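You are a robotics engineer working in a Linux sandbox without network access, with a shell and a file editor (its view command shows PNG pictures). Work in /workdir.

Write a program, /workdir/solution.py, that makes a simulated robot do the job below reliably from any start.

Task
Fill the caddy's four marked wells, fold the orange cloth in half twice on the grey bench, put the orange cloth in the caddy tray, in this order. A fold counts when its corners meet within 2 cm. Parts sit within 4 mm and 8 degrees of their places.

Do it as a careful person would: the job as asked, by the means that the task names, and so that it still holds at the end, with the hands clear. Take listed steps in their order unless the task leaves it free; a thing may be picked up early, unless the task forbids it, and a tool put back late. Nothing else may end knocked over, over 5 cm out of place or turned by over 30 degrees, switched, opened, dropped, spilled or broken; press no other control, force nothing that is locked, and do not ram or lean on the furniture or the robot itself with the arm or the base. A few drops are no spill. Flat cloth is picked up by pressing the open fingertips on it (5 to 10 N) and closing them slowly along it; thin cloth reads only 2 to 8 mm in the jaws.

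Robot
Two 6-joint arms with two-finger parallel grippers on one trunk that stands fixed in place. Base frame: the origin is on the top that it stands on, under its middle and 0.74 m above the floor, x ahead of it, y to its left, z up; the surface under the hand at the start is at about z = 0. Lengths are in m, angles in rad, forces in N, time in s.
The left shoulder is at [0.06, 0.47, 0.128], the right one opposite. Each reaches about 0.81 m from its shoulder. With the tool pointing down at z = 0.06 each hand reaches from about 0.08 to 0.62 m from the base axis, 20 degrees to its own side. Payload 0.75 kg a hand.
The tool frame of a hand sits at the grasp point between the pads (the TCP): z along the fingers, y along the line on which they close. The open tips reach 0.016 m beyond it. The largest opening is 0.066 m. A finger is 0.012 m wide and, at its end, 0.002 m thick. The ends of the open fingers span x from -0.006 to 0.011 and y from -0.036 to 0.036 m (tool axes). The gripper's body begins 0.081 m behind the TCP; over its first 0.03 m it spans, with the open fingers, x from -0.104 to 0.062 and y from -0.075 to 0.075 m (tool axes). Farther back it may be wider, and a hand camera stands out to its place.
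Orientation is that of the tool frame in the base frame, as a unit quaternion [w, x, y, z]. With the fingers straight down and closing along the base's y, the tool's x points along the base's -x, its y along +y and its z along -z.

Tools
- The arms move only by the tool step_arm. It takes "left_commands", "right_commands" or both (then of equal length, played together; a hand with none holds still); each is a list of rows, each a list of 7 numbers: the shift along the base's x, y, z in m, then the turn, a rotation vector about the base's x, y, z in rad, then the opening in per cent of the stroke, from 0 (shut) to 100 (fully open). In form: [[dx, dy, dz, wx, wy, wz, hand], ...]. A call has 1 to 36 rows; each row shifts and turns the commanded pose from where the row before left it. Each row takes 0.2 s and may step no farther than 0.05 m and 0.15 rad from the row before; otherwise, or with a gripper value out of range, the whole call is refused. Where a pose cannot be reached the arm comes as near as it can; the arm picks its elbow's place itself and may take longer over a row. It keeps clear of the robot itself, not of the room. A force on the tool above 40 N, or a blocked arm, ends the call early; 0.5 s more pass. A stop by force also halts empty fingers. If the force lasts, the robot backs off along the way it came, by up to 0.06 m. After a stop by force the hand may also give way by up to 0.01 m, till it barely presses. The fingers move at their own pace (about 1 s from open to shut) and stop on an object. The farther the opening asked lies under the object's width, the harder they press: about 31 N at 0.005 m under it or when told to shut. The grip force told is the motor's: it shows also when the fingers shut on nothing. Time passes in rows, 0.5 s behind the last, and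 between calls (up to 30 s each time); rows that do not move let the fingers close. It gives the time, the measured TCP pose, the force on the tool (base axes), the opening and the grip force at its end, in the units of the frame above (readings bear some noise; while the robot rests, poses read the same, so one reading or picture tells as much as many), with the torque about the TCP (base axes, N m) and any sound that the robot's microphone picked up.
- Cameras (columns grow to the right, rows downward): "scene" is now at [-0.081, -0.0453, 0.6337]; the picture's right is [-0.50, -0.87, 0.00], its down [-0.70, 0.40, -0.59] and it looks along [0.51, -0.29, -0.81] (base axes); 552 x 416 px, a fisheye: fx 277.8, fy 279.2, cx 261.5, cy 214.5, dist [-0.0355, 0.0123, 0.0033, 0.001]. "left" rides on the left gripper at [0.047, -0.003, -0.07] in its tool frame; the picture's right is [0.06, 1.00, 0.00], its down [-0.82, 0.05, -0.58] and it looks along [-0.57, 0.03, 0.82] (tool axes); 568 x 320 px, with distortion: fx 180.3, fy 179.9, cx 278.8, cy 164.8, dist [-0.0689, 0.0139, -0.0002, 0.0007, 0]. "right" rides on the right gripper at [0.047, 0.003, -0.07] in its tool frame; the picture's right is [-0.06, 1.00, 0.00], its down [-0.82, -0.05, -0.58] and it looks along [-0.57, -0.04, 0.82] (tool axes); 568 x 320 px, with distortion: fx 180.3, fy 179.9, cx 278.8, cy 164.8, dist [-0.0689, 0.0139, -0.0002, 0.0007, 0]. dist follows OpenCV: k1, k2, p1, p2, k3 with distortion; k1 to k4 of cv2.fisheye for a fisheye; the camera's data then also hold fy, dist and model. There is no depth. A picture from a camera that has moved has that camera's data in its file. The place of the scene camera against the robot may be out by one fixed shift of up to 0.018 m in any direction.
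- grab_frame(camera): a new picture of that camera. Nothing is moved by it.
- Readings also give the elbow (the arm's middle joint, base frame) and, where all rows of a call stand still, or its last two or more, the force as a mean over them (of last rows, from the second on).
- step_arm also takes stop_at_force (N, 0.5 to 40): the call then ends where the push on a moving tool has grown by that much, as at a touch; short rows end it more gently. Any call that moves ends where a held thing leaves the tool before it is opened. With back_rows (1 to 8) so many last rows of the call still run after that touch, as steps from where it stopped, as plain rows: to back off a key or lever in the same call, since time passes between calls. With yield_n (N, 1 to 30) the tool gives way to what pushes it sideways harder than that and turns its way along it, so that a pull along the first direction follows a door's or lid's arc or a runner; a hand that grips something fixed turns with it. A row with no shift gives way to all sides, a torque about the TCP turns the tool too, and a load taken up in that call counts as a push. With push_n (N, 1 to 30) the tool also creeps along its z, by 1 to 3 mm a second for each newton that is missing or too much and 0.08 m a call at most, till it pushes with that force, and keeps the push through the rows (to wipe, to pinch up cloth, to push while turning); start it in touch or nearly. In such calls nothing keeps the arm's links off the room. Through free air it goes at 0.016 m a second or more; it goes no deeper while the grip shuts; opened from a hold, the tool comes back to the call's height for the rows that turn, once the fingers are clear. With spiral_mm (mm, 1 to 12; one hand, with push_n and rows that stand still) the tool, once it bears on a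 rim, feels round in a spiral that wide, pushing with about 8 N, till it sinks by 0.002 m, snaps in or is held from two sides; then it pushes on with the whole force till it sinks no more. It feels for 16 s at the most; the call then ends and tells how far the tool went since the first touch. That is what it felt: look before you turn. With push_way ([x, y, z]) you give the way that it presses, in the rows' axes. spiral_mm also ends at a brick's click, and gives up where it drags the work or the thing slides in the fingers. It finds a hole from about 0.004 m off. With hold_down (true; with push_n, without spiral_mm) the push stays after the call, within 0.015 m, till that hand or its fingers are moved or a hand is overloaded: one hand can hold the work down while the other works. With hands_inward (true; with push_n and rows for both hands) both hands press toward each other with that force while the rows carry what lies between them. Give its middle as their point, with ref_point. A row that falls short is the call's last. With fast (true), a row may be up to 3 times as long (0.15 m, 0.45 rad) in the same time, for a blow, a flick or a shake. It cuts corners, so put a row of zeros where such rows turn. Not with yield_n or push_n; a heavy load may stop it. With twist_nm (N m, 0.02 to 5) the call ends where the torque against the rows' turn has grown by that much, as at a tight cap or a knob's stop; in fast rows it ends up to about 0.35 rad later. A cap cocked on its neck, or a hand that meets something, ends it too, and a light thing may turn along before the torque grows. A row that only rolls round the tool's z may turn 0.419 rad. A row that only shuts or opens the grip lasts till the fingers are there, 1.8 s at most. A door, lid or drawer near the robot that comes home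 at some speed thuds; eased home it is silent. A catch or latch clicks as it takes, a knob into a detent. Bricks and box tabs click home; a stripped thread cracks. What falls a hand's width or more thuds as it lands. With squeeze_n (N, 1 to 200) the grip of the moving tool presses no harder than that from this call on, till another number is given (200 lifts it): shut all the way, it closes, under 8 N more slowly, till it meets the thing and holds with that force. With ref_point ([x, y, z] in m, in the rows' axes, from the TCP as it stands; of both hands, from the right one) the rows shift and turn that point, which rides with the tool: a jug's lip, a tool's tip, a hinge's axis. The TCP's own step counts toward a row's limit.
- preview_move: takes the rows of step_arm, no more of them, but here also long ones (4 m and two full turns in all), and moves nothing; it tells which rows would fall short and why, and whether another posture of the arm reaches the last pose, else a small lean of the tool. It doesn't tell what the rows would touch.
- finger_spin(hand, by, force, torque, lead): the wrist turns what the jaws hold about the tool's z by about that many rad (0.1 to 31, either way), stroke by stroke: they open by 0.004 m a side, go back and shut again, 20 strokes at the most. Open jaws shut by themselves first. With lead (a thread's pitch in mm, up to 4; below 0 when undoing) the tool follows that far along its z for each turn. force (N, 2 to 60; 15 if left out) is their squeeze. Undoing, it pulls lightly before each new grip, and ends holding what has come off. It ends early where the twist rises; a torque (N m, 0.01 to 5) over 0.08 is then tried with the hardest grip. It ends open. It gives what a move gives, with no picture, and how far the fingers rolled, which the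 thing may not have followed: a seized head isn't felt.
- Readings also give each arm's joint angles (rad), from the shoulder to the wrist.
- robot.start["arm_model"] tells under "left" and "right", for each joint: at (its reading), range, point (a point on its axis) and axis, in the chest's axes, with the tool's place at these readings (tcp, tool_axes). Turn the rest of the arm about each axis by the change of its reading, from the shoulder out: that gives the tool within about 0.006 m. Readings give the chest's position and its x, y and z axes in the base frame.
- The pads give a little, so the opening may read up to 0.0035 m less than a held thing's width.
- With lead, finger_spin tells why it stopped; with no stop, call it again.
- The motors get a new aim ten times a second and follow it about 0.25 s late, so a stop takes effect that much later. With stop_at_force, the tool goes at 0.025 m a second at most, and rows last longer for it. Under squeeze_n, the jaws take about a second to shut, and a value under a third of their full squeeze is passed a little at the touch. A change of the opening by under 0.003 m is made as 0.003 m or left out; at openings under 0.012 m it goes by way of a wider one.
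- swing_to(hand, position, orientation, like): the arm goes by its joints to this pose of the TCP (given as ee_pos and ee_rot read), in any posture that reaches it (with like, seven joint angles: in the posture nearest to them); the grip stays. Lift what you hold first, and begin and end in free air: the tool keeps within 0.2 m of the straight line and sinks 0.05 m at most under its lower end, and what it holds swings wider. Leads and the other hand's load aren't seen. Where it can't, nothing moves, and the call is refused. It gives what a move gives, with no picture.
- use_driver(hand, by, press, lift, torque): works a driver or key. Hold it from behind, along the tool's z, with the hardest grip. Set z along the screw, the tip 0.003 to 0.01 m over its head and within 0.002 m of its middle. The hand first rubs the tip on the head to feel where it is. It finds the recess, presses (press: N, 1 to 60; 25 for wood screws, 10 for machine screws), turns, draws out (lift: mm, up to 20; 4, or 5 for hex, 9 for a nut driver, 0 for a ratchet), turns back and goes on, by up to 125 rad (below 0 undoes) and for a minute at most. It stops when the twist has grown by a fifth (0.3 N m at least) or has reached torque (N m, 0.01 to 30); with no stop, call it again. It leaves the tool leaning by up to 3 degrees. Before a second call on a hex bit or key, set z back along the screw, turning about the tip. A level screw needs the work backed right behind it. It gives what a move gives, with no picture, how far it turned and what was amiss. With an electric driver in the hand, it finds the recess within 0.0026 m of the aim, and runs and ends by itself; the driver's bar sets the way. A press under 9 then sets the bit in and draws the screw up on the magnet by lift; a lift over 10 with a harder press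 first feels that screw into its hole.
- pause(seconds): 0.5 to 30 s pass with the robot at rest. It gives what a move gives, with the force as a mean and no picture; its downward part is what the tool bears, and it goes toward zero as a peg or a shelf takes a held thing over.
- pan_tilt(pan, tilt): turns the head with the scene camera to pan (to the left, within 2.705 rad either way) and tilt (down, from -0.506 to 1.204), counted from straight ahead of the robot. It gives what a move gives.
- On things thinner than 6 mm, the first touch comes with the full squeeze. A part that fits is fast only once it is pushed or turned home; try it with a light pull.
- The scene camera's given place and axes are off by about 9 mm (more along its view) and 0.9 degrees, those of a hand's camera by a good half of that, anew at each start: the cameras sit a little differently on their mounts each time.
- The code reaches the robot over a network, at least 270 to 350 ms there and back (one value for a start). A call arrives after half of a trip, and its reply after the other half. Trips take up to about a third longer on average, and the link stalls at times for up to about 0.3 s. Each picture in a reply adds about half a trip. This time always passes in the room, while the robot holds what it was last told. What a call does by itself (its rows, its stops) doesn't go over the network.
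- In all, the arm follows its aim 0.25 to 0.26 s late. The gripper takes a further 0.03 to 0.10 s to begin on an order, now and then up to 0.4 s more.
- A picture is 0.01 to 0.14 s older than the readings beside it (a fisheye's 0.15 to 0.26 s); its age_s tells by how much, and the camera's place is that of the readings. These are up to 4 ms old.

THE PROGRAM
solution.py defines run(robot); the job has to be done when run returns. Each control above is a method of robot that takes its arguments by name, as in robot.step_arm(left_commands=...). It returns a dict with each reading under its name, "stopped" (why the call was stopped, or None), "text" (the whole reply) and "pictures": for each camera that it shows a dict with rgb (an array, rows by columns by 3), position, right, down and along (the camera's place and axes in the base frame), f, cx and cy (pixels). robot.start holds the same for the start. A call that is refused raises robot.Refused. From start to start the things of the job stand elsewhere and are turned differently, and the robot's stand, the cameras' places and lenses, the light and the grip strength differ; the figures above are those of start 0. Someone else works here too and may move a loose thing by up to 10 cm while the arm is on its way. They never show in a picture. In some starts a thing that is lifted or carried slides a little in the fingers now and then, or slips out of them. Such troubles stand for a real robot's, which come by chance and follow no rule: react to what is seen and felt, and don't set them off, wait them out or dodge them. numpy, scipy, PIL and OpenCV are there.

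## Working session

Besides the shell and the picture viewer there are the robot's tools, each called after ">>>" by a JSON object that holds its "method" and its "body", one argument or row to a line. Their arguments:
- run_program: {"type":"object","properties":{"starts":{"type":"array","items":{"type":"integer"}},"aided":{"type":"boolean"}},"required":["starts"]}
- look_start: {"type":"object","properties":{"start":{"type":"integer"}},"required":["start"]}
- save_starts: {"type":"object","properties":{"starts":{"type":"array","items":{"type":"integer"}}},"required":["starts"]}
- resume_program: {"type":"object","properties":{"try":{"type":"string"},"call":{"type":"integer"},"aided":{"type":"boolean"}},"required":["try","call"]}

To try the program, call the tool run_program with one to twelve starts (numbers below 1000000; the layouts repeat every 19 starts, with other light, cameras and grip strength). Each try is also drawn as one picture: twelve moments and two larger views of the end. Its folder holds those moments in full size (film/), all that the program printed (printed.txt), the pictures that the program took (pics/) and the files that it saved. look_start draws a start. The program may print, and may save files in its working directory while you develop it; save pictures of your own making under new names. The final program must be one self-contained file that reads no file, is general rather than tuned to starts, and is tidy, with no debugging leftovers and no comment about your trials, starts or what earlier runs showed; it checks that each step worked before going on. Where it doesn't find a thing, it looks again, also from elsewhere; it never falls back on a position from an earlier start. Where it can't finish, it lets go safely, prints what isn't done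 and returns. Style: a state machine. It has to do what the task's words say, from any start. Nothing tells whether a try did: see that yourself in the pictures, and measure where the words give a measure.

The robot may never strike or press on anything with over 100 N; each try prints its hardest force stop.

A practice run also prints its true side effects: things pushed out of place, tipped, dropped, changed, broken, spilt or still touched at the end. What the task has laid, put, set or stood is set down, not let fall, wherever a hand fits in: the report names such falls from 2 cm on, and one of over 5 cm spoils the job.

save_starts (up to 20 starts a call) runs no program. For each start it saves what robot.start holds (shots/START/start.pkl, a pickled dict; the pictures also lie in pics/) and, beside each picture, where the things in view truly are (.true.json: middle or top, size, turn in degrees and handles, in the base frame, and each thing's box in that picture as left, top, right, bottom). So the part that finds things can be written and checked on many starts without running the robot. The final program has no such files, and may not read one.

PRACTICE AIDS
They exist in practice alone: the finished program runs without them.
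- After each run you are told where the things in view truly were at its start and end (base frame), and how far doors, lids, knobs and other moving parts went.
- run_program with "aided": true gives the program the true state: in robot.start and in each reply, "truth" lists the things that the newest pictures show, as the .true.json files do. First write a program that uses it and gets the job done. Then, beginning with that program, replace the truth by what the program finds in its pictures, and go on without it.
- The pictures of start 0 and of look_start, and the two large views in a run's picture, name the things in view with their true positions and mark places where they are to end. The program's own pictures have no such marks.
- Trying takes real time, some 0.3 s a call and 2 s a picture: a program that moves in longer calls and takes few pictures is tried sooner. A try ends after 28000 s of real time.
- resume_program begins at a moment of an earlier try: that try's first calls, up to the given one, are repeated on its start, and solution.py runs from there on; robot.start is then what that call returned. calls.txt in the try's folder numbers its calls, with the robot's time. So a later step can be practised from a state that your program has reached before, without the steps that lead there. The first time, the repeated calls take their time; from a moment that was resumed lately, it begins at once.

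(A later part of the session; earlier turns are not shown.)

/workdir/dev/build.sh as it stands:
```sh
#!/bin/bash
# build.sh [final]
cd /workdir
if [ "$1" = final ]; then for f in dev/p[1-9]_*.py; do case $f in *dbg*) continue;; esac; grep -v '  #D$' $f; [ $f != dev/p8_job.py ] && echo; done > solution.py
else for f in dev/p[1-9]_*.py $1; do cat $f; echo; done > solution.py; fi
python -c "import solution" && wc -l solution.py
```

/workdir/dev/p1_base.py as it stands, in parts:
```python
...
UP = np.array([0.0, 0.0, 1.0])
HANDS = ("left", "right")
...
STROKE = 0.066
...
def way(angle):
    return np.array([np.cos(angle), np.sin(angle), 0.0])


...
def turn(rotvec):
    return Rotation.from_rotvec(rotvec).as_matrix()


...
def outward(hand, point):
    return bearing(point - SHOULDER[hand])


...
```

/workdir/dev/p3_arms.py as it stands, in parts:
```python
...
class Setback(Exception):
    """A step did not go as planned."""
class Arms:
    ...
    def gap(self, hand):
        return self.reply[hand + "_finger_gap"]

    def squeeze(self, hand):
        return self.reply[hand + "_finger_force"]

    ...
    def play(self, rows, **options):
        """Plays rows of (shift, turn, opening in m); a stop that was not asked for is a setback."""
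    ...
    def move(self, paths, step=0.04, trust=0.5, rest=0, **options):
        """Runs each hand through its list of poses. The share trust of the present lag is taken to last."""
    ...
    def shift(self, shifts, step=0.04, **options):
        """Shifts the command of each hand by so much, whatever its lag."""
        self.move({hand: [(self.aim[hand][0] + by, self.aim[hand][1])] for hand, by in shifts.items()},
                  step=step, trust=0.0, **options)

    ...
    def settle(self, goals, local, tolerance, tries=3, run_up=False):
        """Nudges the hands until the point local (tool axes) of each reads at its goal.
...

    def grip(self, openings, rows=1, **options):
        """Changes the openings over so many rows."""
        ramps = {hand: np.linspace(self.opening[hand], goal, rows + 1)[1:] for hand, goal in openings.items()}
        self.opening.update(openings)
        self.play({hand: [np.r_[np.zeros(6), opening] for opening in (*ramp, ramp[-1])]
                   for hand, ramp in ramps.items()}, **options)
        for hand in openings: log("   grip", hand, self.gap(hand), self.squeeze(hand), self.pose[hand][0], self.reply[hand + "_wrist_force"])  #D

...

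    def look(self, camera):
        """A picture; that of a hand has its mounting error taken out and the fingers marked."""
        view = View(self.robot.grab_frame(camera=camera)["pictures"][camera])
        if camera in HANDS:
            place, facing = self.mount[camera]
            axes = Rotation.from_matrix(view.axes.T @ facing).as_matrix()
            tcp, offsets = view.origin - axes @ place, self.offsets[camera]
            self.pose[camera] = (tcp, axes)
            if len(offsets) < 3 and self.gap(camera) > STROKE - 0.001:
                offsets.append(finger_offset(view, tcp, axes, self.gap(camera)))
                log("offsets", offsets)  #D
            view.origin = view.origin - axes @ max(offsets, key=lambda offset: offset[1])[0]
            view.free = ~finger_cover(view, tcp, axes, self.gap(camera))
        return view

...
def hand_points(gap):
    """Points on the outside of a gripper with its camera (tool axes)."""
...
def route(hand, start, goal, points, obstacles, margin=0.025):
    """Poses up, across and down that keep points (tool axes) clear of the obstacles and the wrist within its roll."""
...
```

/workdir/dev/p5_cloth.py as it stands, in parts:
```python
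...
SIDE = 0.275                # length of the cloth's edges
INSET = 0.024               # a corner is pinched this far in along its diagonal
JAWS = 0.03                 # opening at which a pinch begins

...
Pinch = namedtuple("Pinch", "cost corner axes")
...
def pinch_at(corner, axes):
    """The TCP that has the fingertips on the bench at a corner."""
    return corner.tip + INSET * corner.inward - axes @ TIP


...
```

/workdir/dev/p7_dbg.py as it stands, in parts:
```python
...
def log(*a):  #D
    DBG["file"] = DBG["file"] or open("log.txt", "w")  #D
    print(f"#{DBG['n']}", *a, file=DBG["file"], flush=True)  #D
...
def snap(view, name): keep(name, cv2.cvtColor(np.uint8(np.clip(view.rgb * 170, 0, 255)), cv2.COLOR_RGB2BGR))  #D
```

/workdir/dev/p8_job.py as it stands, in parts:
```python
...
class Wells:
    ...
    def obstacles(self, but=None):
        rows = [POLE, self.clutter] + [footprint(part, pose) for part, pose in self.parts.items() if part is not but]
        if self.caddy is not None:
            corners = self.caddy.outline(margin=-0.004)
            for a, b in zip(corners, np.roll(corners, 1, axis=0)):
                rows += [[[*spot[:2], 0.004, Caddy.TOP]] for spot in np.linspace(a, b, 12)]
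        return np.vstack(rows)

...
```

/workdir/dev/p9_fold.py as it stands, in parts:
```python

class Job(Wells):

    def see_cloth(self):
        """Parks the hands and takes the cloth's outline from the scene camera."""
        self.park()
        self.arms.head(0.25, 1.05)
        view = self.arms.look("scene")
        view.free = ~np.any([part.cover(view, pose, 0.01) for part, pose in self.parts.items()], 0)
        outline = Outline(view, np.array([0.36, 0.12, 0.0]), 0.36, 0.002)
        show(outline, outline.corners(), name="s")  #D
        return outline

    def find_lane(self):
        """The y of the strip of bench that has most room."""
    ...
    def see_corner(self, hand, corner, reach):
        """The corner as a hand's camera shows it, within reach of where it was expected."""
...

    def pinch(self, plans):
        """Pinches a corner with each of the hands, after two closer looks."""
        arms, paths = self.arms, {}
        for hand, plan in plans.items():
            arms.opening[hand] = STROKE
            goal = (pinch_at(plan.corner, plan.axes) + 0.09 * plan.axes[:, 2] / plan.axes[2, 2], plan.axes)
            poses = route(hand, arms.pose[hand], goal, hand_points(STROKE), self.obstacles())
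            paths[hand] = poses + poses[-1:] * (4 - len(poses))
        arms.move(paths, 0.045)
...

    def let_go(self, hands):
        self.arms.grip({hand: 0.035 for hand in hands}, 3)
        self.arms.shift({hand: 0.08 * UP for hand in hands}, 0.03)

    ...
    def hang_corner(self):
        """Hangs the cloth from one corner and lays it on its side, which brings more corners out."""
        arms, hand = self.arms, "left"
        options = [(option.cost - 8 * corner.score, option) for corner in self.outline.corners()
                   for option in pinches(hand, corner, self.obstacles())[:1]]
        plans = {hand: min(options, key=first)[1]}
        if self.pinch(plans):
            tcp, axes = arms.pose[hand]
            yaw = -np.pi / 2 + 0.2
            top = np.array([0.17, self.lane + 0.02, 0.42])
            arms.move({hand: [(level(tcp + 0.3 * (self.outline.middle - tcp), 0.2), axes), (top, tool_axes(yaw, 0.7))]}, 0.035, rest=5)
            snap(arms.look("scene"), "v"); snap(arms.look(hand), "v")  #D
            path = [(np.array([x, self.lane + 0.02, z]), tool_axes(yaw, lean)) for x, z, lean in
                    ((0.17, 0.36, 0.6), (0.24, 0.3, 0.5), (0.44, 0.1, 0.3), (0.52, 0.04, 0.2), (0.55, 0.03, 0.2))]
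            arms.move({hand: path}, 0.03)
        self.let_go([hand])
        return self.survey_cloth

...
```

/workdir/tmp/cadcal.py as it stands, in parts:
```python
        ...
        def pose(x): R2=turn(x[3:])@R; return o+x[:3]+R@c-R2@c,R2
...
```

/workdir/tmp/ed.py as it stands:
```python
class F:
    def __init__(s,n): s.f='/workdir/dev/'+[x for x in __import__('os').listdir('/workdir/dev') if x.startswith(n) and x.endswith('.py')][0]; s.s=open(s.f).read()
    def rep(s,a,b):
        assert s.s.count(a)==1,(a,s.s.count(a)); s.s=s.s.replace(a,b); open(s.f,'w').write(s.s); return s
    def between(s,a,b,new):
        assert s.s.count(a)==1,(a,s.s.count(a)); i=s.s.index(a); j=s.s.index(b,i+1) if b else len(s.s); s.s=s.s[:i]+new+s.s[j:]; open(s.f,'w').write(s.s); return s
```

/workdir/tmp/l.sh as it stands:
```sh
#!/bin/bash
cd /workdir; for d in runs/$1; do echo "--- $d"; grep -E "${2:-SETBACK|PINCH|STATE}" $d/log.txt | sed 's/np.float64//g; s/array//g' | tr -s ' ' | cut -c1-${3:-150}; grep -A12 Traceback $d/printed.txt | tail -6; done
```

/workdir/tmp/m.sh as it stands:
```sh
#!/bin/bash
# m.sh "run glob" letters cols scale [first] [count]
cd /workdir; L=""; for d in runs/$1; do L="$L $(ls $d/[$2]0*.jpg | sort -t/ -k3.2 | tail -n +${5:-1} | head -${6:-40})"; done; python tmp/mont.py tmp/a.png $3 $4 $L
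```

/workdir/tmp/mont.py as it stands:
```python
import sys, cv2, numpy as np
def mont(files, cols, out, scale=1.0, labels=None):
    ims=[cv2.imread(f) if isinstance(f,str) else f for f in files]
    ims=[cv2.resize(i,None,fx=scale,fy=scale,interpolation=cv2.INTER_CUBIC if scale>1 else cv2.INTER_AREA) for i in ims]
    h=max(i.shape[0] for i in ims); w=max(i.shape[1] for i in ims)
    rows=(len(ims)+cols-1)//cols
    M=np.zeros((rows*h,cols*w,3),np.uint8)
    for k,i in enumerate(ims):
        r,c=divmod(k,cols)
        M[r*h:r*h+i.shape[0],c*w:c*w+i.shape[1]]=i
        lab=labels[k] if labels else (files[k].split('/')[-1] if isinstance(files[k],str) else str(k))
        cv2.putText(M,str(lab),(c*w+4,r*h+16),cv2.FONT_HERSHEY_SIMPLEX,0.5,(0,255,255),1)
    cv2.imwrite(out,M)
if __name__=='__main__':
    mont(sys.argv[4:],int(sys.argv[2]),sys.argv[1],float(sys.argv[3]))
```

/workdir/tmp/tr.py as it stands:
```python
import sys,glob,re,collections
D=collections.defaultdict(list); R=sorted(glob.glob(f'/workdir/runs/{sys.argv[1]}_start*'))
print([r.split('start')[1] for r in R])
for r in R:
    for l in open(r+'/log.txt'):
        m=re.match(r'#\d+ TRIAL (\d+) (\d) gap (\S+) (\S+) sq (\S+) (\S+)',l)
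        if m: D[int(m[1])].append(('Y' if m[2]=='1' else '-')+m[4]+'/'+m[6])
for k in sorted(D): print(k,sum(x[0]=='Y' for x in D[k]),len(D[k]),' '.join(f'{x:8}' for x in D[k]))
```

>>> {"method": "run_program", "body": {
  "starts": [0,2,5,10],
  "aided": true
}}

```text
start 0: the program ran to its end; ended at 242 s after 132 calls; force stops 0; side effects: none; picture: runs/016_start0/film.png
truly, at the start (base frame, m): teal caddy middle [0.366, -0.29, 0.014], turned 100.0 degrees; small spray bottle middle [0.309, -0.127, 0.05], turned 103.0 degrees; lens brush middle [0.147, -0.05, 0.048], turned -56.0 degrees; swab tube middle [0.412, -0.039, 0.04], turned 85.0 degrees; air duster can middle [0.234, -0.057, 0.05], turned -129.0 degrees; orange cloth middle [0.376, 0.066, 0.02], its own corners [[0.321, 0.141, 0.009], [0.358, 0.075, 0.003], [0.33, 0.041, 0.01], [0.476, 0.121, 0.001]], 26% lying open; grey bench top [0.341, -0.125, 0.0], turned -90.0 degrees; caddy tray top [0.393, -0.285, 0.004], turned 100.0 degrees; grey panel meter middle [0.406, -0.46, 0.021], turned -90.0 degrees; white panel meter middle [0.326, -0.46, 0.021], turned -90.0 degrees; black panel meter middle [0.246, -0.46, 0.021], turned -90.0 degrees; red mushroom head middle [0.364, -0.538, 0.013], turned -90.0 degrees; black pointer knob middle [0.298, -0.538, 0.01], turned -90.0 degrees; yellow stop collar middle [0.441, -0.543, 0.005], turned -90.0 degrees; blue pointer knob middle [0.237, -0.538, 0.01], turned -90.0 degrees; yellow patch lead middle [0.326, 0.334, 0.003]
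truly, at the end (base frame, m): teal caddy middle [0.366, -0.29, 0.014], turned 100.0 degrees; small spray bottle middle [0.309, -0.127, 0.05], turned 103.0 degrees; lens brush middle [0.147, -0.05, 0.048], turned -56.0 degrees; swab tube middle [0.412, -0.039, 0.04], turned 85.0 degrees; air duster can middle [0.234, -0.057, 0.05], turned -129.0 degrees; orange cloth middle [0.378, 0.07, 0.019], its own corners [[0.321, 0.141, 0.01], [0.358, 0.075, 0.003], [0.328, 0.038, 0.001], [0.419, 0.129, 0.002]], 23% lying open; grey bench top [0.341, -0.125, 0.0], turned -90.0 degrees; caddy tray top [0.393, -0.285, 0.004], turned 100.0 degrees; black panel meter middle [0.246, -0.46, 0.021], turned -90.0 degrees; white panel meter middle [0.326, -0.46, 0.021], turned -90.0 degrees; blue pointer knob middle [0.237, -0.538, 0.01], turned -90.0 degrees; black pointer knob middle [0.298, -0.538, 0.01], turned -90.0 degrees; red mushroom head middle [0.364, -0.538, 0.013], turned -90.0 degrees; grey panel meter middle [0.406, -0.46, 0.021], turned -90.0 degrees; yellow patch lead middle [0.326, 0.334, 0.003]; yellow stop collar middle [0.441, -0.543, 0.005], turned -90.0 degrees

start 2: the program ran to its end; ended at 258 s after 141 calls; force stops 0; side effects: none; picture: runs/016_start2/film.png
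truly, at the start (base frame, m): teal caddy middle [0.348, -0.215, 0.014], turned -91.0 degrees; small spray bottle middle [0.213, 0.121, 0.05], turned -128.0 degrees; lens brush middle [0.494, -0.028, 0.048], turned 159.0 degrees; swab tube middle [0.298, -0.034, 0.04], turned 46.0 degrees; air duster can middle [0.218, -0.021, 0.05], turned -30.0 degrees; orange cloth middle [0.363, 0.215, 0.019], its own corners [[0.291, 0.273, 0.012], [0.35, 0.22, 0.001], [0.323, 0.176, 0.025], [0.419, 0.305, 0.001]], 29% lying open; grey bench top [0.341, -0.025, 0.0], turned -90.0 degrees; caddy tray top [0.321, -0.214, 0.004], turned -91.0 degrees; white panel meter middle [0.326, -0.36, 0.021], turned -90.0 degrees; black panel meter middle [0.246, -0.36, 0.021], turned -90.0 degrees; grey panel meter middle [0.406, -0.36, 0.021], turned -90.0 degrees; yellow patch lead middle [0.325, 0.434, 0.003]; red mushroom head middle [0.364, -0.438, 0.013], turned -90.0 degrees; black pointer knob middle [0.298, -0.438, 0.01], turned -90.0 degrees; purple patch lead middle [0.237, 0.434, 0.003]; blue pointer knob middle [0.237, -0.438, 0.01], turned -90.0 degrees
truly, at the end (base frame, m): teal caddy middle [0.348, -0.215, 0.014], turned -91.0 degrees; small spray bottle middle [0.213, 0.121, 0.05], turned -128.0 degrees; lens brush middle [0.494, -0.028, 0.048], turned 159.0 degrees; swab tube middle [0.298, -0.034, 0.04], turned 46.0 degrees; air duster can middle [0.218, -0.021, 0.05], turned -30.0 degrees; orange cloth middle [0.362, 0.226, 0.018], its own corners [[0.29, 0.268, 0.011], [0.35, 0.22, 0.001], [0.334, 0.156, 0.004], [0.366, 0.321, 0.004]], 25% lying open; grey bench top [0.341, -0.025, 0.0], turned -90.0 degrees; caddy tray top [0.321, -0.214, 0.004], turned -91.0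 degrees; yellow patch lead middle [0.325, 0.434, 0.003]; purple patch lead middle [0.237, 0.434, 0.003]; blue pointer knob middle [0.237, -0.438, 0.01], turned -90.0 degrees; black pointer knob middle [0.298, -0.438, 0.01], turned -90.0 degrees; black panel meter middle [0.246, -0.36, 0.021], turned -90.0 degrees; red mushroom head middle [0.364, -0.438, 0.013], turned -90.0 degrees; white panel meter middle [0.326, -0.36, 0.021], turned -90.0 degrees; yellow network plug middle [0.347, 0.57, 0.007], turned 0.0 degrees

start 5: the program ran to its end; ended at 258 s after 138 calls; force stops 0; side effects: none; picture: runs/016_start5/film.png
truly, at the start (base frame, m): teal caddy middle [0.449, -0.206, 0.014], turned -92.0 degrees; small spray bottle middle [0.387, -0.007, 0.05], turned 25.0 degrees; lens brush middle [0.494, -0.052, 0.048], turned 148.0 degrees; swab tube middle [0.448, 0.084, 0.04], turned 126.0 degrees; air duster can middle [0.182, -0.18, 0.05], turned -43.0 degrees; orange cloth middle [0.29, 0.153, 0.018], its own corners [[0.251, 0.25, 0.025], [0.272, 0.165, 0.001], [0.245, 0.1, 0.018], [0.325, 0.253, 0.001]], 28% lying open; grey bench top [0.341, -0.025, 0.0], turned -90.0 degrees; caddy tray top [0.422, -0.205, 0.004], turned -92.0 degrees; white panel meter middle [0.326, -0.36, 0.021], turned -90.0 degrees; black panel meter middle [0.246, -0.36, 0.021], turned -90.0 degrees; grey panel meter middle [0.406, -0.36, 0.021], turned -90.0 degrees; black pointer knob middle [0.298, -0.438, 0.01], turned -90.0 degrees; red mushroom head middle [0.364, -0.438, 0.013], turned -90.0 degrees; blue pointer knob middle [0.237, -0.438, 0.01], turned -90.0 degrees; yellow patch lead middle [0.325, 0.434, 0.003]; purple patch lead middle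 [0.237, 0.434, 0.003]
truly, at the end (base frame, m): teal caddy middle [0.449, -0.206, 0.014], turned -92.0 degrees; small spray bottle middle [0.387, -0.007, 0.05], turned 25.0 degrees; lens brush middle [0.494, -0.052, 0.048], turned 148.0 degrees; swab tube middle [0.448, 0.084, 0.04], turned 126.0 degrees; air duster can middle [0.182, -0.18, 0.05], turned -43.0 degrees; orange cloth middle [0.29, 0.167, 0.015], its own corners [[0.217, 0.263, 0.003], [0.272, 0.165, 0.001], [0.27, 0.089, 0.004], [0.321, 0.276, 0.001]], 31% lying open; grey bench top [0.341, -0.025, 0.0], turned -90.0 degrees; caddy tray top [0.422, -0.205, 0.004], turned -92.0 degrees; yellow patch lead middle [0.325, 0.434, 0.003]; purple patch lead middle [0.237, 0.434, 0.003]; blue pointer knob middle [0.237, -0.438, 0.01], turned -90.0 degrees; black pointer knob middle [0.298, -0.438, 0.01], turned -90.0 degrees; black panel meter middle [0.246, -0.36, 0.021], turned -90.0 degrees; red mushroom head middle [0.364, -0.438, 0.013], turned -90.0 degrees; white panel meter middle [0.326, -0.36, 0.021], turned -90.0 degrees; grey panel meter middle [0.406, -0.36, 0.021], turned -90.0 degrees

start 10: the program ran to its end; ended at 242 s after 136 calls; force stops 0; side effects: kit cloth is still touched; picture: runs/016_start10/film.png
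truly, at the start (base frame, m): teal caddy middle [0.433, -0.151, 0.014], turned 77.0 degrees; small spray bottle middle [0.457, 0.091, 0.05], turned 85.0 degrees; lens brush middle [0.229, -0.024, 0.048], turned 118.0 degrees; swab tube middle [0.326, 0.013, 0.04], turned 76.0 degrees; air duster can middle [0.192, 0.044, 0.05], turned -169.0 degrees; orange cloth middle [0.395, 0.181, 0.017], its own corners [[0.3, 0.232, 0.005], [0.365, 0.179, 0.001], [0.414, 0.127, 0.039], [0.449, 0.285, 0.001]], 33% lying open; grey bench top [0.341, -0.025, 0.0], turned -90.0 degrees; caddy tray top [0.459, -0.157, 0.004], turned 77.0 degrees; white panel meter middle [0.326, -0.36, 0.021], turned -90.0 degrees; grey panel meter middle [0.406, -0.36, 0.021], turned -90.0 degrees; black panel meter middle [0.246, -0.36, 0.021], turned -90.0 degrees; red mushroom head middle [0.364, -0.438, 0.013], turned -90.0 degrees; black pointer knob middle [0.298, -0.438, 0.01], turned -90.0 degrees; blue pointer knob middle [0.237, -0.438, 0.01], turned -90.0 degrees; yellow stop collar middle [0.441, -0.443, 0.005], turned -90.0 degrees; yellow patch lead middle [0.325, 0.434, 0.003]
truly, at the end (base frame, m): teal caddy middle [0.433, -0.151, 0.014], turned 77.0 degrees; small spray bottle middle [0.457, 0.091, 0.05], turned 85.0 degrees; lens brush middle [0.229, -0.024, 0.048], turned 118.0 degrees; swab tube middle [0.326, 0.013, 0.04], turned 76.0 degrees; air duster can middle [0.192, 0.044, 0.05], turned -169.0 degrees; orange cloth middle [0.416, 0.203, 0.013], its own corners [[0.289, 0.307, 0.001], [0.368, 0.183, 0.001], [0.456, 0.109, 0.055], [0.541, 0.273, 0.01]], 53% lying open; grey bench top [0.341, -0.025, 0.0], turned -90.0 degrees; caddy tray top [0.459, -0.157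, 0.004], turned 77.0 degrees; yellow patch lead middle [0.325, 0.434, 0.003]; blue pointer knob middle [0.237, -0.438, 0.01], turned -90.0 degrees; black pointer knob middle [0.298, -0.438, 0.01], turned -90.0 degrees; black panel meter middle [0.246, -0.36, 0.021], turned -90.0 degrees; red mushroom head middle [0.364, -0.438, 0.013], turned -90.0 degrees; white panel meter middle [0.326, -0.36, 0.021], turned -90.0 degrees; grey panel meter middle [0.406, -0.36, 0.021], turned -90.0 degrees; purple patch lead middle [0.237, 0.434, 0.003]
```

```bash
cd /workdir; python tmp/tr.py 016; tmp/l.sh '016_start*' "TRIAL|SETB|nocorner|LEVEL"
```

```text
['0', '10', '2', '5']
0 3 4 Y2.8/4   -0.0/26  Y3.0/8   Y2.6/5  
1 3 4 Y2.2/31  -0.0/0   Y2.6/6   Y2.3/32 
2 3 4 Y2.5/31  -0.0/21  Y2.4/14  Y3.2/4  
3 3 4 Y2.2/30  -0.3/0   Y3.4/6   Y3.2/7  
4 3 4 Y2.8/6   -0.0/0   Y3.2/8   Y1.7/6  
5 4 4 Y1.9/29  Y1.6/33  Y2.0/34  Y2.0/33 
6 4 4 Y2.2/10  Y0.8/0   Y3.4/11  Y2.6/5  
7 3 4 Y2.8/7   -0.0/26  Y2.4/33  Y2.6/33 
8 3 4 Y2.5/4   -0.0/26  Y3.0/8   Y2.6/5  
9 3 3 Y2.2/33  Y2.4/31  Y3.2/15 
--- runs/016_start0
#12 LEVEL s1 -6.0 s2 4.8 s0 0.3 s3 0.4 z 2.7 2.0 0.4 vis 0.5 spin 72 visarm [-0.2 0.9]
#14 TRIAL 0 1 gap 2.8 2.8 sq 5 4 A stop 0 tip [-28. 7.] slid [ 13. -4. -19.] up 45 sc 0.93
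#26 LEVEL s1 -6.1 s2 5.0 s0 -0.2 s3 -0.1 z 2.8 2.5 0.3 vis 0.0 spin 91 visarm [-0. 1.2]
#28 TRIAL 1 1 gap 4.3 2.2 sq 6 31 B stop 0 tip [-23. 9.] slid [ 14. -7. -16.] up 38 sc 0.78
#40 LEVEL s1 -6.2 s2 5.0 s0 0.1 s3 0.4 z 2.9 2.4 0.3 vis -0.1 spin 110 visarm [ 0.3 -0.5]
#42 TRIAL 2 1 gap 4.7 2.5 sq 4 31 C stop 0 tip [-22. 8.] slid [ 8. -3. -10.] up 53 sc 0.74
#54 LEVEL s1 -6.2 s2 4.7 s0 -0.1 s3 0.3 z 2.5 2.0 0.3 vis -0.1 spin 121 visarm [-0.2 0.4]
#56 TRIAL 3 1 gap 2.2 2.2 sq 30 30 D stop 0 tip [-22. 11.] slid [ 3. -14. -0.] up 22 sc 0.64
#68 LEVEL s1 -5.6 s2 5.1 s0 -1.1 s3 -1.3 z 1.4 2.1 -0.8 vis -2.2 spin 131 visarm [-0.2 3.6]
#70 TRIAL 4 1 gap 2.8 2.8 sq 6 6 A stop 0 tip [-19. 10.] slid [ 3. -7. 0.] up 27 sc 0.17
#82 LEVEL s1 -5.5 s2 5.4 s0 -0.3 s3 0.1 z 2.0 2.2 -0.8 vis -0.9 spin 143 visarm [0.3 0.9]
#84 TRIAL 5 1 gap 1.9 1.9 sq 28 29 B stop 0 tip [-14. 9.] slid [ 3. -11. -0.] up 37 sc 0.17
#96 LEVEL s1 -5.3 s2 5.2 s0 -0.1 s3 0.3 z 1.0 1.0 -0.8 vis -0.9 spin 157 visarm [-0.5 1.2]
#98 TRIAL 6 1 gap 2.2 2.2 sq 10 10 D stop 0 tip [-14. 2.] slid [ 4. -8. -0.] up 19 sc 0.15
#109 LEVEL s1 -5.9 s2 4.8 s0 -1.8 s3 -1.9 z 1.5 2.5 -0.4 vis 8.7 spin 118 visarm [ -2.2 -14.3]
#111 TRIAL 7 1 gap 4.0 2.8 sq 11 7 B stop 0 tip [-25. 24.] slid [ 9. -12. 0.] up 15 sc 0.27
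#123 LEVEL s1 -5.9 s2 5.4 s0 -0.0 s3 -0.0 z 1.9 1.8 0.3 vis 0.0 spin 141 visarm [-0.6 0.4]
#125 TRIAL 8 1 gap 2.8 2.5 sq 5 4 D stop 0 tip [-7. 19.] slid [ -1. -16. -0.] up 14 sc 0.39
#131 SETBACK the arm fell short of its aim
--- runs/016_start10
#12 LEVEL s1 -5.5 s2 6.2 s0 0.2 s3 0.3 z 3.4 3.5 2.1 vis -2.1 spin -88 visarm [-2. -1.9]
#14 TRIAL 0 0 gap 0.0 0.0 sq 26 26 A stop 0 tip [30. -6.] slid [-2. 12. 0.] up 1 sc 0.92
#25 LEVEL s1 -5.2 s2 5.9 s0 -0.2 s3 0.0 z 3.4 3.9 2.1 vis -2.5 spin -66 visarm [-2.3 -0.9]
#27 TRIAL 1 0 gap 0.0 0.0 sq 2 0 B stop 0 tip [27. 4.] slid [-6. 9. -9.] up 1 sc 0.89
#38 LEVEL s1 -5.6 s2 5.7 s0 -0.3 s3 -0.3 z 3.3 3.6 2.1 vis -2.6 spin -66 visarm [-2.3 -1.2]
#40 TRIAL 2 0 gap 0.0 0.0 sq 20 21 C stop 0 tip [30. 10.] slid [-6. 8. -8.] up 2 sc 0.96
#51 LEVEL s1 -5.4 s2 6.0 s0 -0.1 s3 0.4 z 3.3 3.6 2.1 vis -2.4 spin -76 visarm [-2.2 -1. ]
#53 TRIAL 3 0 gap 0.8 0.3 sq 2 0 D stop 0 tip [30. 8.] slid [-2. 18. 0.] up 1 sc 0.90
#64 LEVEL s1 -5.3 s2 6.2 s0 -0.1 s3 0.2 z 3.2 3.6 2.1 vis -2.2 spin -84 visarm [-2.1 -0.9]
#66 TRIAL 4 0 gap 0.8 0.0 sq 3 0 A stop 0 tip [27. 11.] slid [-2. 18. 0.] up 1 sc 0.95
#77 LEVEL s1 -5.9 s2 5.3 s0 -1.0 s3 -0.5 z 2.5 3.3 0.8 vis -2.0 spin -97 visarm [-2.2 -0.9]
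#79 TRIAL 5 1 gap 5.7 1.6 sq 4 33 B stop 0 tip [22. 8.] slid [-10. -9. -8.] up 38 sc 0.96
#90 LEVEL s1 -5.5 s2 5.7 s0 0.2 s3 0.5 z 3.2 3.1 2.0 vis -1.3 spin -108 visarm [-1.7 -0.9]
#92 TRIAL 6 1 gap 1.1 0.8 sq 1 0 D stop 0 tip [23. 5.] slid [ 0. 14. 0.] up 1 sc 0.92
#103 LEVEL s1 -5.4 s2 5.6 s0 -0.1 s3 0.2 z 3.3 3.5 2.2 vis -2.7 spin -59 visarm [-2.4 -1.2]
#105 TRIAL 7 0 gap 0.0 0.0 sq 26 26 B stop 0 tip [24. 34.] slid [-8. 20. 0.] up 1 sc 0.94
#116 LEVEL s1 -5.6 s2 5.7 s0 0.7 s3 1.3 z 2.8 2.4 1.7 vis -1.4 spin -111 visarm [-2. -1.3]
#118 TRIAL 8 0 gap 0.0 0.0 sq 26 26 D stop 0 tip [26. 8.] slid [-1. 12. -1.] up 1 sc 0.88
#131 LEVEL s1 -3.9 s2 7.4 s0 -0.4 s3 -0.6 z 5.3 7.1 4.7 vis -1.4 spin -114 visarm [-1.9 -0.7]
#133 TRIAL 9 1 gap 2.2 2.2 sq 34 33 B stop 0 tip [32. -0.] slid [-14. -0. -16.] up 43 sc 0.93
--- runs/016_start2
#12 LEVEL s1 -6.5 s2 4.7 s0 -0.6 s3 -0.1 z 2.7 2.5 0.2 vis -0.6 spin 86 visarm [0.9 4.6]
#14 TRIAL 0 1 gap 3.0 3.0 sq 8 8 A stop 0 tip [-21. 15.] slid [ 3. -12. -1.] up 29 sc 0.90
#26 LEVEL s1 -6.3 s2 5.1 s0 -0.1 s3 0.2 z 2.7 2.4 0.9 vis -3.2 spin 114 visarm [1.6 4.3]
#28 TRIAL 1 1 gap 2.8 2.6 sq 6 6 B stop 0 tip [-24. 10.] slid [ 2. 5. -2.] up 17 sc 0.63
#40 LEVEL s1 -5.9 s2 5.4 s0 0.3 s3 0.3 z 2.4 2.0 0.7 vis -2.6 spin 128 visarm [0.7 3.4]
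#42 TRIAL 2 1 gap 2.4 2.4 sq 14 14 C stop 0 tip [-21. 14.] slid [ 4. -17. -2.] up 24 sc 0.27
#54 LEVEL s1 -5.7 s2 5.2 s0 -0.8 s3 -0.5 z 1.6 2.1 0.6 vis -4.2 spin 143 visarm [0.5 5. ]
#56 TRIAL 3 1 gap 3.6 3.4 sq 8 6 D stop 0 tip [-23. -1.] slid [-1. -4. -1.] up 28 sc 0.18
#68 LEVEL s1 -5.6 s2 5.5 s0 -0.3 s3 0.3 z 1.5 1.7 0.1 vis 0.5 spin 142 visarm [ 0.6 -1.1]
#70 TRIAL 4 1 gap 3.2 3.2 sq 8 8 A stop 0 tip [-16. -1.] slid [-1. -6. -6.] up 37 sc 0.22
#82 LEVEL s1 -5.5 s2 5.5 s0 -0.1 s3 0.3 z 2.3 2.4 0.1 vis -1.5 spin 123 visarm [-0.9 4.2]
#84 TRIAL 5 1 gap 2.0 2.0 sq 33 34 B stop 0 tip [-12. 7.] slid [ 6. -8. -6.] up 39 sc 0.35
#96 LEVEL s1 -5.8 s2 5.0 s0 0.1 s3 0.7 z 1.5 1.2 -0.0 vis -1.8 spin 125 visarm [-0.8 4.3]
#98 TRIAL 6 1 gap 3.4 3.4 sq 10 11 D stop 0 tip [-13. 2.] slid [ 1. -11. -5.] up 36 sc 0.81
#109 LEVEL s1 -6.2 s2 5.1 s0 0.4 s3 1.2 z 3.1 2.3 0.8 vis 1.2 spin 82 visarm [-0.8 2.5]
#111 TRIAL 7 1 gap 5.0 2.4 sq 4 33 B stop 0 tip [-17. 25.] slid [ 3. -14. -0.] up 23 sc 0.44
#123 LEVEL s1 -5.7 s2 5.2 s0 -1.8 s3 -1.7 z 1.1 2.0 0.6 vis 0.0 spin 127 visarm [-0.1 0.1]
#125 TRIAL 8 1 gap 3.0 3.0 sq 8 8 D stop 0 tip [-20. 10.] slid [12. 3. -4.] up 35 sc 0.27
#136 LEVEL s1 -5.6 s2 5.1 s0 -3.3 s3 -3.8 z 3.9 6.4 3.8 vis -7.6 spin 140 visarm [6.5 4.4]
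#138 TRIAL 9 1 gap 6.8 2.4 sq 4 31 B stop 0 tip [-23. 5.] slid [-1. 0. -9.] up 53 sc 0.12
--- runs/016_start5
#12 LEVEL s1 -5.3 s2 6.2 s0 -0.1 s3 0.2 z 3.4 3.8 1.4 vis -0.5 spin -67 visarm [-1.4 2.2]
#14 TRIAL 0 1 gap 2.9 2.6 sq 6 5 A stop 0 tip [ 29. -19.] slid [-1. 9. 0.] up 20 sc 0.92
#25 LEVEL s1 -5.4 s2 5.8 s0 -0.2 s3 0.2 z 3.3 3.6 1.4 vis 1.5 spin -39 visarm [-0.1 2.1]
#27 TRIAL 1 1 gap 2.3 2.3 sq 32 32 B stop 0 tip [ 32. -12.] slid [-5. 13. 0.] up 19 sc 0.62
#39 LEVEL s1 -5.7 s2 5.7 s0 -0.8 s3 -0.6 z 2.4 3.1 0.4 vis 1.5 spin -22 visarm [0.1 1.6]
#41 TRIAL 2 1 gap 3.2 3.2 sq 5 4 C stop 0 tip [32. -0.] slid [-18. -4. -24.] up 52 sc 0.27
#52 LEVEL s1 -5.7 s2 5.9 s0 -0.2 s3 0.1 z 3.4 3.6 1.5 vis 1.9 spin -27 visarm [-1.8 3. ]
#54 TRIAL 3 1 gap 3.2 3.2 sq 7 7 D stop 0 tip [33. 2.] slid [-19. -3. -15.] up 57 sc 0.64
#66 LEVEL s1 -5.6 s2 5.6 s0 0.4 s3 0.6 z 2.4 2.1 -0.2 vis 1.5 spin -36 visarm [-1.6 2.9]
#68 TRIAL 4 1 gap 2.0 1.7 sq 7 6 A stop 0 tip [25. 1.] slid [-11. 3. -10.] up 53 sc 0.42
#79 LEVEL s1 -5.9 s2 5.4 s0 0.2 s3 0.6 z 3.2 2.7 -0.1 vis 1.6 spin -34 visarm [-1.4 2.9]
#81 TRIAL 5 1 gap 4.9 2.0 sq 3 33 B stop 0 tip [25. -2.] slid [-7. 1. -3.] up 37 sc 0.52
#93 LEVEL s1 -5.9 s2 5.3 s0 0.2 s3 0.6 z 2.0 1.6 -0.1 vis 1.3 spin -34 visarm [-0.3 1.8]
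#95 TRIAL 6 1 gap 2.6 2.6 sq 7 5 D stop 0 tip [21. 6.] slid [-3. -2. -5.] up 42 sc 0.11
#107 LEVEL s1 -6.2 s2 4.9 s0 0.5 s3 0.9 z 3.6 2.6 1.2 vis 1.2 spin 14 visarm [-0.1 1.3]
#109 TRIAL 7 1 gap 6.7 2.6 sq 4 33 B stop 0 tip [25. 36.] slid [ -6. -12. -0.] up 18 sc 0.10
#120 LEVEL s1 -5.3 s2 6.1 s0 0.1 s3 0.2 z 2.7 2.9 1.2 vis 0.9 spin -47 visarm [-0.6 2. ]
#122 TRIAL 8 1 gap 3.2 2.6 sq 8 5 D stop 0 tip [24. 10.] slid [-3. 1. 0.] up 15 sc 0.55
#133 LEVEL s1 -5.4 s2 5.8 s0 -0.7 s3 -0.2 z 2.3 3.0 0.9 vis -1.1 spin -62 visarm [-1.8 1.1]
#135 TRIAL 9 1 gap 3.2 3.2 sq 16 15 B stop 0 tip [31. 8.] slid [-4. -9. -1.] up 35 sc 0.12
```

```bash
cd /workdir; python - <<'E'
exec(open('/workdir/tmp/ed.py').read())
f=F('p5')
f.rep("INSET = 0.024 ","INSET = 0.021 ").rep("JAWS = 0.03  ","JAWS = 0.06  ")
f=F('p9')
f.between('    def pinch(self, plans):','    def let_go(','''    def sight(self, plans):
        """Looks at each hand's corner from two heights. How the corner seems to shift tells how the hand truly leans."""
        arms, paths = self.arms, {}
        for hand, plan in plans.items():
            arms.opening[hand] = STROKE
            goal = (pinch_at(plan.corner, plan.axes) + 0.1 * plan.axes[:, 2] / plan.axes[2, 2], plan.axes)
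            poses = route(hand, arms.pose[hand], goal, hand_points(STROKE), self.obstacles())
            paths[hand] = poses + poses[-1:] * (4 - len(poses))
        arms.move(paths, 0.045)
        far = {hand: (self.see_corner(hand, plan.corner, 0.05), arms.pose[hand][0][2]) for hand, plan in plans.items()}
        axes = {hand: turn(np.cross(plan.corner.inward, far[hand][0].inward)) @ plan.axes for hand, plan in plans.items()}
        arms.move({hand: [(pinch_at(far[hand][0], axes[hand]) + 0.025 * UP, axes[hand])] for hand in plans}, 0.025, 1.0)
        for hand, (before, height) in far.items():
            corner = self.see_corner(hand, before, 0.02)
            slope = (before.tip - corner.tip) / (height - arms.pose[hand][0][2])
            heading = turn(outward(hand, corner.tip) * UP)
            if min(before.score, corner.score) > 0.4 and np.linalg.norm(slope) < 0.15:
                self.tilts[hand].append((axes[hand][:, 1] @ heading, slope @ axes[hand][:, 1]))
            tilt = self.tilt(hand, axes[hand][:, 1] @ heading) * axes[hand][:, 1]
            log("corner", hand, round(before.score, 2), round(corner.score, 2), corner.tip, "off", (1000 * (corner.tip - plans[hand].corner.tip)).round(), "vis %.1f used %.1f" % (np.degrees(slope @ axes[hand][:, 1]), np.degrees(tilt @ axes[hand][:, 1])))  #D
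            plans[hand] = Pinch(plans[hand].cost, corner._replace(tip=corner.tip - 0.025 * tilt), turn(np.cross(tilt, UP)) @ axes[hand])

    def tilt(self, hand, across):
        """By how much a hand truly leans against a level direction (its arm's axes); later sightings count more."""
        rows = np.array([np.r_[way[:2], slope] for way, slope in self.tilts[hand]]).reshape(-1, 3)
        rows = np.vstack([rows * 0.7 ** np.arange(len(rows))[::-1, None], 0.15 * np.eye(2, 3)])
        return np.linalg.lstsq(rows[:, :2], rows[:, 2], rcond=None)[0] @ across[:2]

    def pinch(self, plans):
        """Sweeps a corner up between the fingertips of each of the hands; tells whether all of them hold it."""
        arms = self.arms
        self.sight(plans)
        goals = {hand: pinch_at(plan.corner, plan.axes) + 0.007 * UP for hand, plan in plans.items()}
        arms.opening.update({hand: JAWS for hand in plans})
        arms.move({hand: [(goals[hand], plans[hand].axes)] for hand in plans}, 0.01, 1.0)
        arms.settle(goals, np.zeros(3), np.array([0.003, 0.003, 0.006]))
        arms.touch(plans, 7)
        for hand in plans: log("touch", hand, (1000 * (arms.pose[hand][0] - pinch_at(*plans[hand][1:]))).round(1))  #D
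        for ramp in ((*np.linspace(JAWS, 0.012, 8)[1:], 0.0), (0.0,), (0.0,)):
            try:
                arms.press({hand: ramp for hand in plans}, 7)
                break
            except Setback:
                pass
        arms.shift({hand: 0.045 * UP for hand in plans}, 0.015)
        for hand in plans: log("PINCH", hand, arms.gap(hand), arms.squeeze(hand), round(plans[hand].cost, 1))  #D
        return all(map(self.has_cloth, plans))

    def has_cloth(self, hand):
        return self.arms.gap(hand) > 0.0006 and self.arms.squeeze(hand) > 2.5

''')
f.rep('''class Job(Wells):
''','''class Job(Wells):

    def __init__(self, robot):
        super().__init__(robot)
        self.tilts = {hand: [] for hand in HANDS}
''')
f.rep('; snap(arms.look(hand), "v")','')
f=F('p3')
f.between('    def grip(self','    def look(','''    def grip(self, openings, rows=1):
        """Changes the openings over so many rows."""
        self.work_jaws({hand: np.linspace(self.opening[hand], goal, rows + 1)[1:] for hand, goal in openings.items()})

    def work_jaws(self, ramps, **options):
        """Takes the jaws of each hand through a series of openings."""
        self.opening.update({hand: ramp[-1] for hand, ramp in ramps.items()})
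        self.play({hand: [np.r_[np.zeros(6), opening] for opening in (*ramp, ramp[-1])]
                   for hand, ramp in ramps.items()}, **options)
        for hand in ramps: log("   grip", hand, self.gap(hand), self.squeeze(hand), self.pose[hand][0], self.reply[hand + "_wrist_force"])  #D

    def touch(self, hands, force):
        """Lets the hands sink until they press down with that force."""
        for _ in range(12):
            before = {hand: self.pose[hand][0][2] for hand in hands}
            self.press({hand: [self.opening[hand]] * 3 for hand in hands}, force)
            if all(before[hand] - self.pose[hand][0][2] < 0.003 for hand in hands):
                return
        raise Setback("the hand found nothing to rest on")

    def press(self, ramps, force):
        """Works the jaws while the hands keep pressing down."""
        try:
            self.work_jaws(ramps, push_n=force, push_way=[0, 0, -1])
        finally:
            for hand in ramps:
                self.aim[hand] = (self.pose[hand][0] - (0 if self.reply["stopped"] else 0.008) * UP, self.aim[hand][1])

''')
E
dev/build.sh
```

```text
1501 solution.py
```

>>> {"method": "resume_program", "body": {
  "try": "011_start2",
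  "call": 167,
  "aided": true
}}

```text
start 2: the program ran to its end; ended at 455 s after 65 calls; force stops 0; side effects: none; picture: runs/017_start2/film.png
truly, at the start (base frame, m): teal caddy middle [0.348, -0.215, 0.014], turned -91.0 degrees; small spray bottle middle [0.213, 0.121, 0.05], turned -128.0 degrees; lens brush middle [0.494, -0.028, 0.048], turned 159.0 degrees; swab tube middle [0.298, -0.034, 0.04], turned 46.0 degrees; air duster can middle [0.218, -0.021, 0.05], turned -30.0 degrees; orange cloth middle [0.363, 0.215, 0.019], its own corners [[0.291, 0.273, 0.012], [0.35, 0.22, 0.001], [0.323, 0.176, 0.025], [0.419, 0.305, 0.001]], 29% lying open; grey bench top [0.341, -0.025, 0.0], turned -90.0 degrees; caddy tray top [0.321, -0.214, 0.004], turned -91.0 degrees; white panel meter middle [0.326, -0.36, 0.021], turned -90.0 degrees; black panel meter middle [0.246, -0.36, 0.021], turned -90.0 degrees; grey panel meter middle [0.406, -0.36, 0.021], turned -90.0 degrees; yellow patch lead middle [0.325, 0.434, 0.003]; red mushroom head middle [0.364, -0.438, 0.013], turned -90.0 degrees; black pointer knob middle [0.298, -0.438, 0.01], turned -90.0 degrees; purple patch lead middle [0.237, 0.434, 0.003]; blue pointer knob middle [0.237, -0.438, 0.01], turned -90.0 degrees
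truly, at the end (base frame, m): teal caddy middle [0.344, -0.217, 0.014], turned -92.0 degrees; small spray bottle middle [0.444, -0.145, 0.054], turned -137.0 degrees; lens brush middle [0.442, -0.196, 0.052], turned 154.0 degrees; swab tube middle [0.442, -0.24, 0.044], turned 26.0 degrees; air duster can middle [0.441, -0.292, 0.054], turned -42.0 degrees; orange cloth middle [0.429, 0.174, 0.012], its own corners [[0.484, 0.114, 0.015], [0.378, 0.143, 0.001], [0.262, 0.196, 0.01], [0.447, 0.05, 0.002]], 42% lying open; grey bench top [0.341, -0.025, 0.0], turned -90.0 degrees; caddy tray top [0.316, -0.216, 0.004], turned -92.0 degrees; blue pointer knob middle [0.237, -0.438, 0.01], turned -90.0 degrees; black pointer knob middle [0.298, -0.438, 0.01], turned -90.0 degrees; black panel meter middle [0.246, -0.36, 0.021], turned -90.0 degrees; red mushroom head middle [0.364, -0.438, 0.013], turned -90.0 degrees; white panel meter middle [0.326, -0.36, 0.021], turned -90.0 degrees; purple network plug middle [0.217, 0.57, 0.007], turned 0.0 degrees; purple patch lead middle [0.237, 0.434, 0.003]; purple network plug middle [0.259, 0.57, 0.007], turned 0.0 degrees
```

>>> {"method": "resume_program", "body": {
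  "try": "011_start13",
  "call": 145,
  "aided": true
}}

```text
start 13: the program ran to its end; ended at 268 s after 5 calls; force stops 0; side effects: none; picture: runs/018_start13/film.png
truly, at the start (base frame, m): teal caddy middle [0.327, -0.2, 0.014], turned -80.0 degrees; small spray bottle middle [0.532, -0.025, 0.05], turned 106.0 degrees; lens brush middle [0.347, -0.007, 0.048], turned 149.0 degrees; swab tube middle [0.129, 0.016, 0.04], turned 85.0 degrees; air duster can middle [0.246, 0.084, 0.05], turned -63.0 degrees; orange cloth middle [0.363, 0.21, 0.019], its own corners [[0.277, 0.269, 0.035], [0.343, 0.215, 0.001], [0.331, 0.155, 0.029], [0.383, 0.319, 0.001]], 29% lying open; grey bench top [0.341, -0.025, 0.0], turned -90.0 degrees; caddy tray top [0.3, -0.205, 0.004], turned -80.0 degrees; white panel meter middle [0.326, -0.36, 0.021], turned -90.0 degrees; grey panel meter middle [0.406, -0.36, 0.021], turned -90.0 degrees; black panel meter middle [0.246, -0.36, 0.021], turned -90.0 degrees; red mushroom head middle [0.364, -0.438, 0.013], turned -90.0 degrees; black pointer knob middle [0.298, -0.438, 0.01], turned -90.0 degrees; blue pointer knob middle [0.237, -0.438, 0.01], turned -90.0 degrees; yellow patch lead middle [0.326, 0.434, 0.003]; yellow stop collar middle [0.441, -0.443, 0.005], turned -90.0 degrees
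truly, at the end (base frame, m): teal caddy middle [0.32, -0.205, 0.014], turned -80.0 degrees; small spray bottle middle [0.405, -0.115, 0.054], turned 97.0 degrees; lens brush middle [0.412, -0.165, 0.052], turned -177.0 degrees; swab tube middle [0.421, -0.209, 0.044], turned 15.0 degrees; air duster can middle [0.429, -0.26, 0.054], turned -59.0 degrees; orange cloth middle [0.363, 0.21, 0.019], its own corners [[0.277, 0.269, 0.035], [0.343, 0.215, 0.001], [0.331, 0.155, 0.029], [0.383, 0.319, 0.001]], 29% lying open; grey bench top [0.341, -0.025, 0.0], turned -90.0 degrees; caddy tray top [0.293, -0.21, 0.004], turned -80.0 degrees; blue pointer knob middle [0.237, -0.438, 0.01], turned -90.0 degrees; black pointer knob middle [0.298, -0.438, 0.01], turned -90.0 degrees; purple network plug middle [0.217, 0.569, 0.007], turned 0.0 degrees; purple network plug middle [0.259, 0.569, 0.007], turned 0.0 degrees; black panel meter middle [0.246, -0.36, 0.021], turned -90.0 degrees; purple patch lead middle [0.238, 0.434, 0.003]; red mushroom head middle [0.364, -0.438, 0.013], turned -90.0 degrees; yellow network plug middle [0.305, 0.569, 0.007], turned 0.0 degrees
```

```bash
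cd /workdir; ls -ld --time-style=full-iso runs/01[78]*/solution.py runs/01[78]*/film.png; tmp/l.sh '01[78]*' "PINCH|SETB|STOP|^#[0-9]+ corner"; tmp/m.sh '01[78]*' sv 4 0.9
```

```text
-rw-r--r-- 1 agent agent 1207924 1970-01-01 00:00:00.000000000 +0000 runs/017_start2/film.png
-rw-r--r-- 1 agent agent   79281 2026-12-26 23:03:35.696404533 +0000 runs/017_start2/solution.py
-rw-r--r-- 1 agent agent 1307786 1970-01-01 00:00:00.000000000 +0000 runs/018_start13/film.png
-rw-r--r-- 1 agent agent   79281 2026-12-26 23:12:46.501101261 +0000 runs/018_start13/solution.py
--- runs/017_start2
#18 corner left 0.86 0.87 [0.4198 0.3059 0. ] off [ -9. -14. 0.] vis 0.2 used 0.2
#23 PINCH left 0.0022 17.5 0.4
#35 corner left 0.47 0.47 [0.277 0.0377 0. ] off [-20. -3. 0.] vis 0.6 used 0.6
#40 PINCH left 0.0018 11.1 0.6
#52 corner left 0.31 0.29 [0.3699 0.0765 0. ] off [-14. -13. 0.] vis 0.6 used 0.1
#57 PINCH left 0.0082 21.4 0.3
--- runs/018_start13ls: cannot access 'runs/018_start13/[sv]0*.jpg': No such file or directory
```

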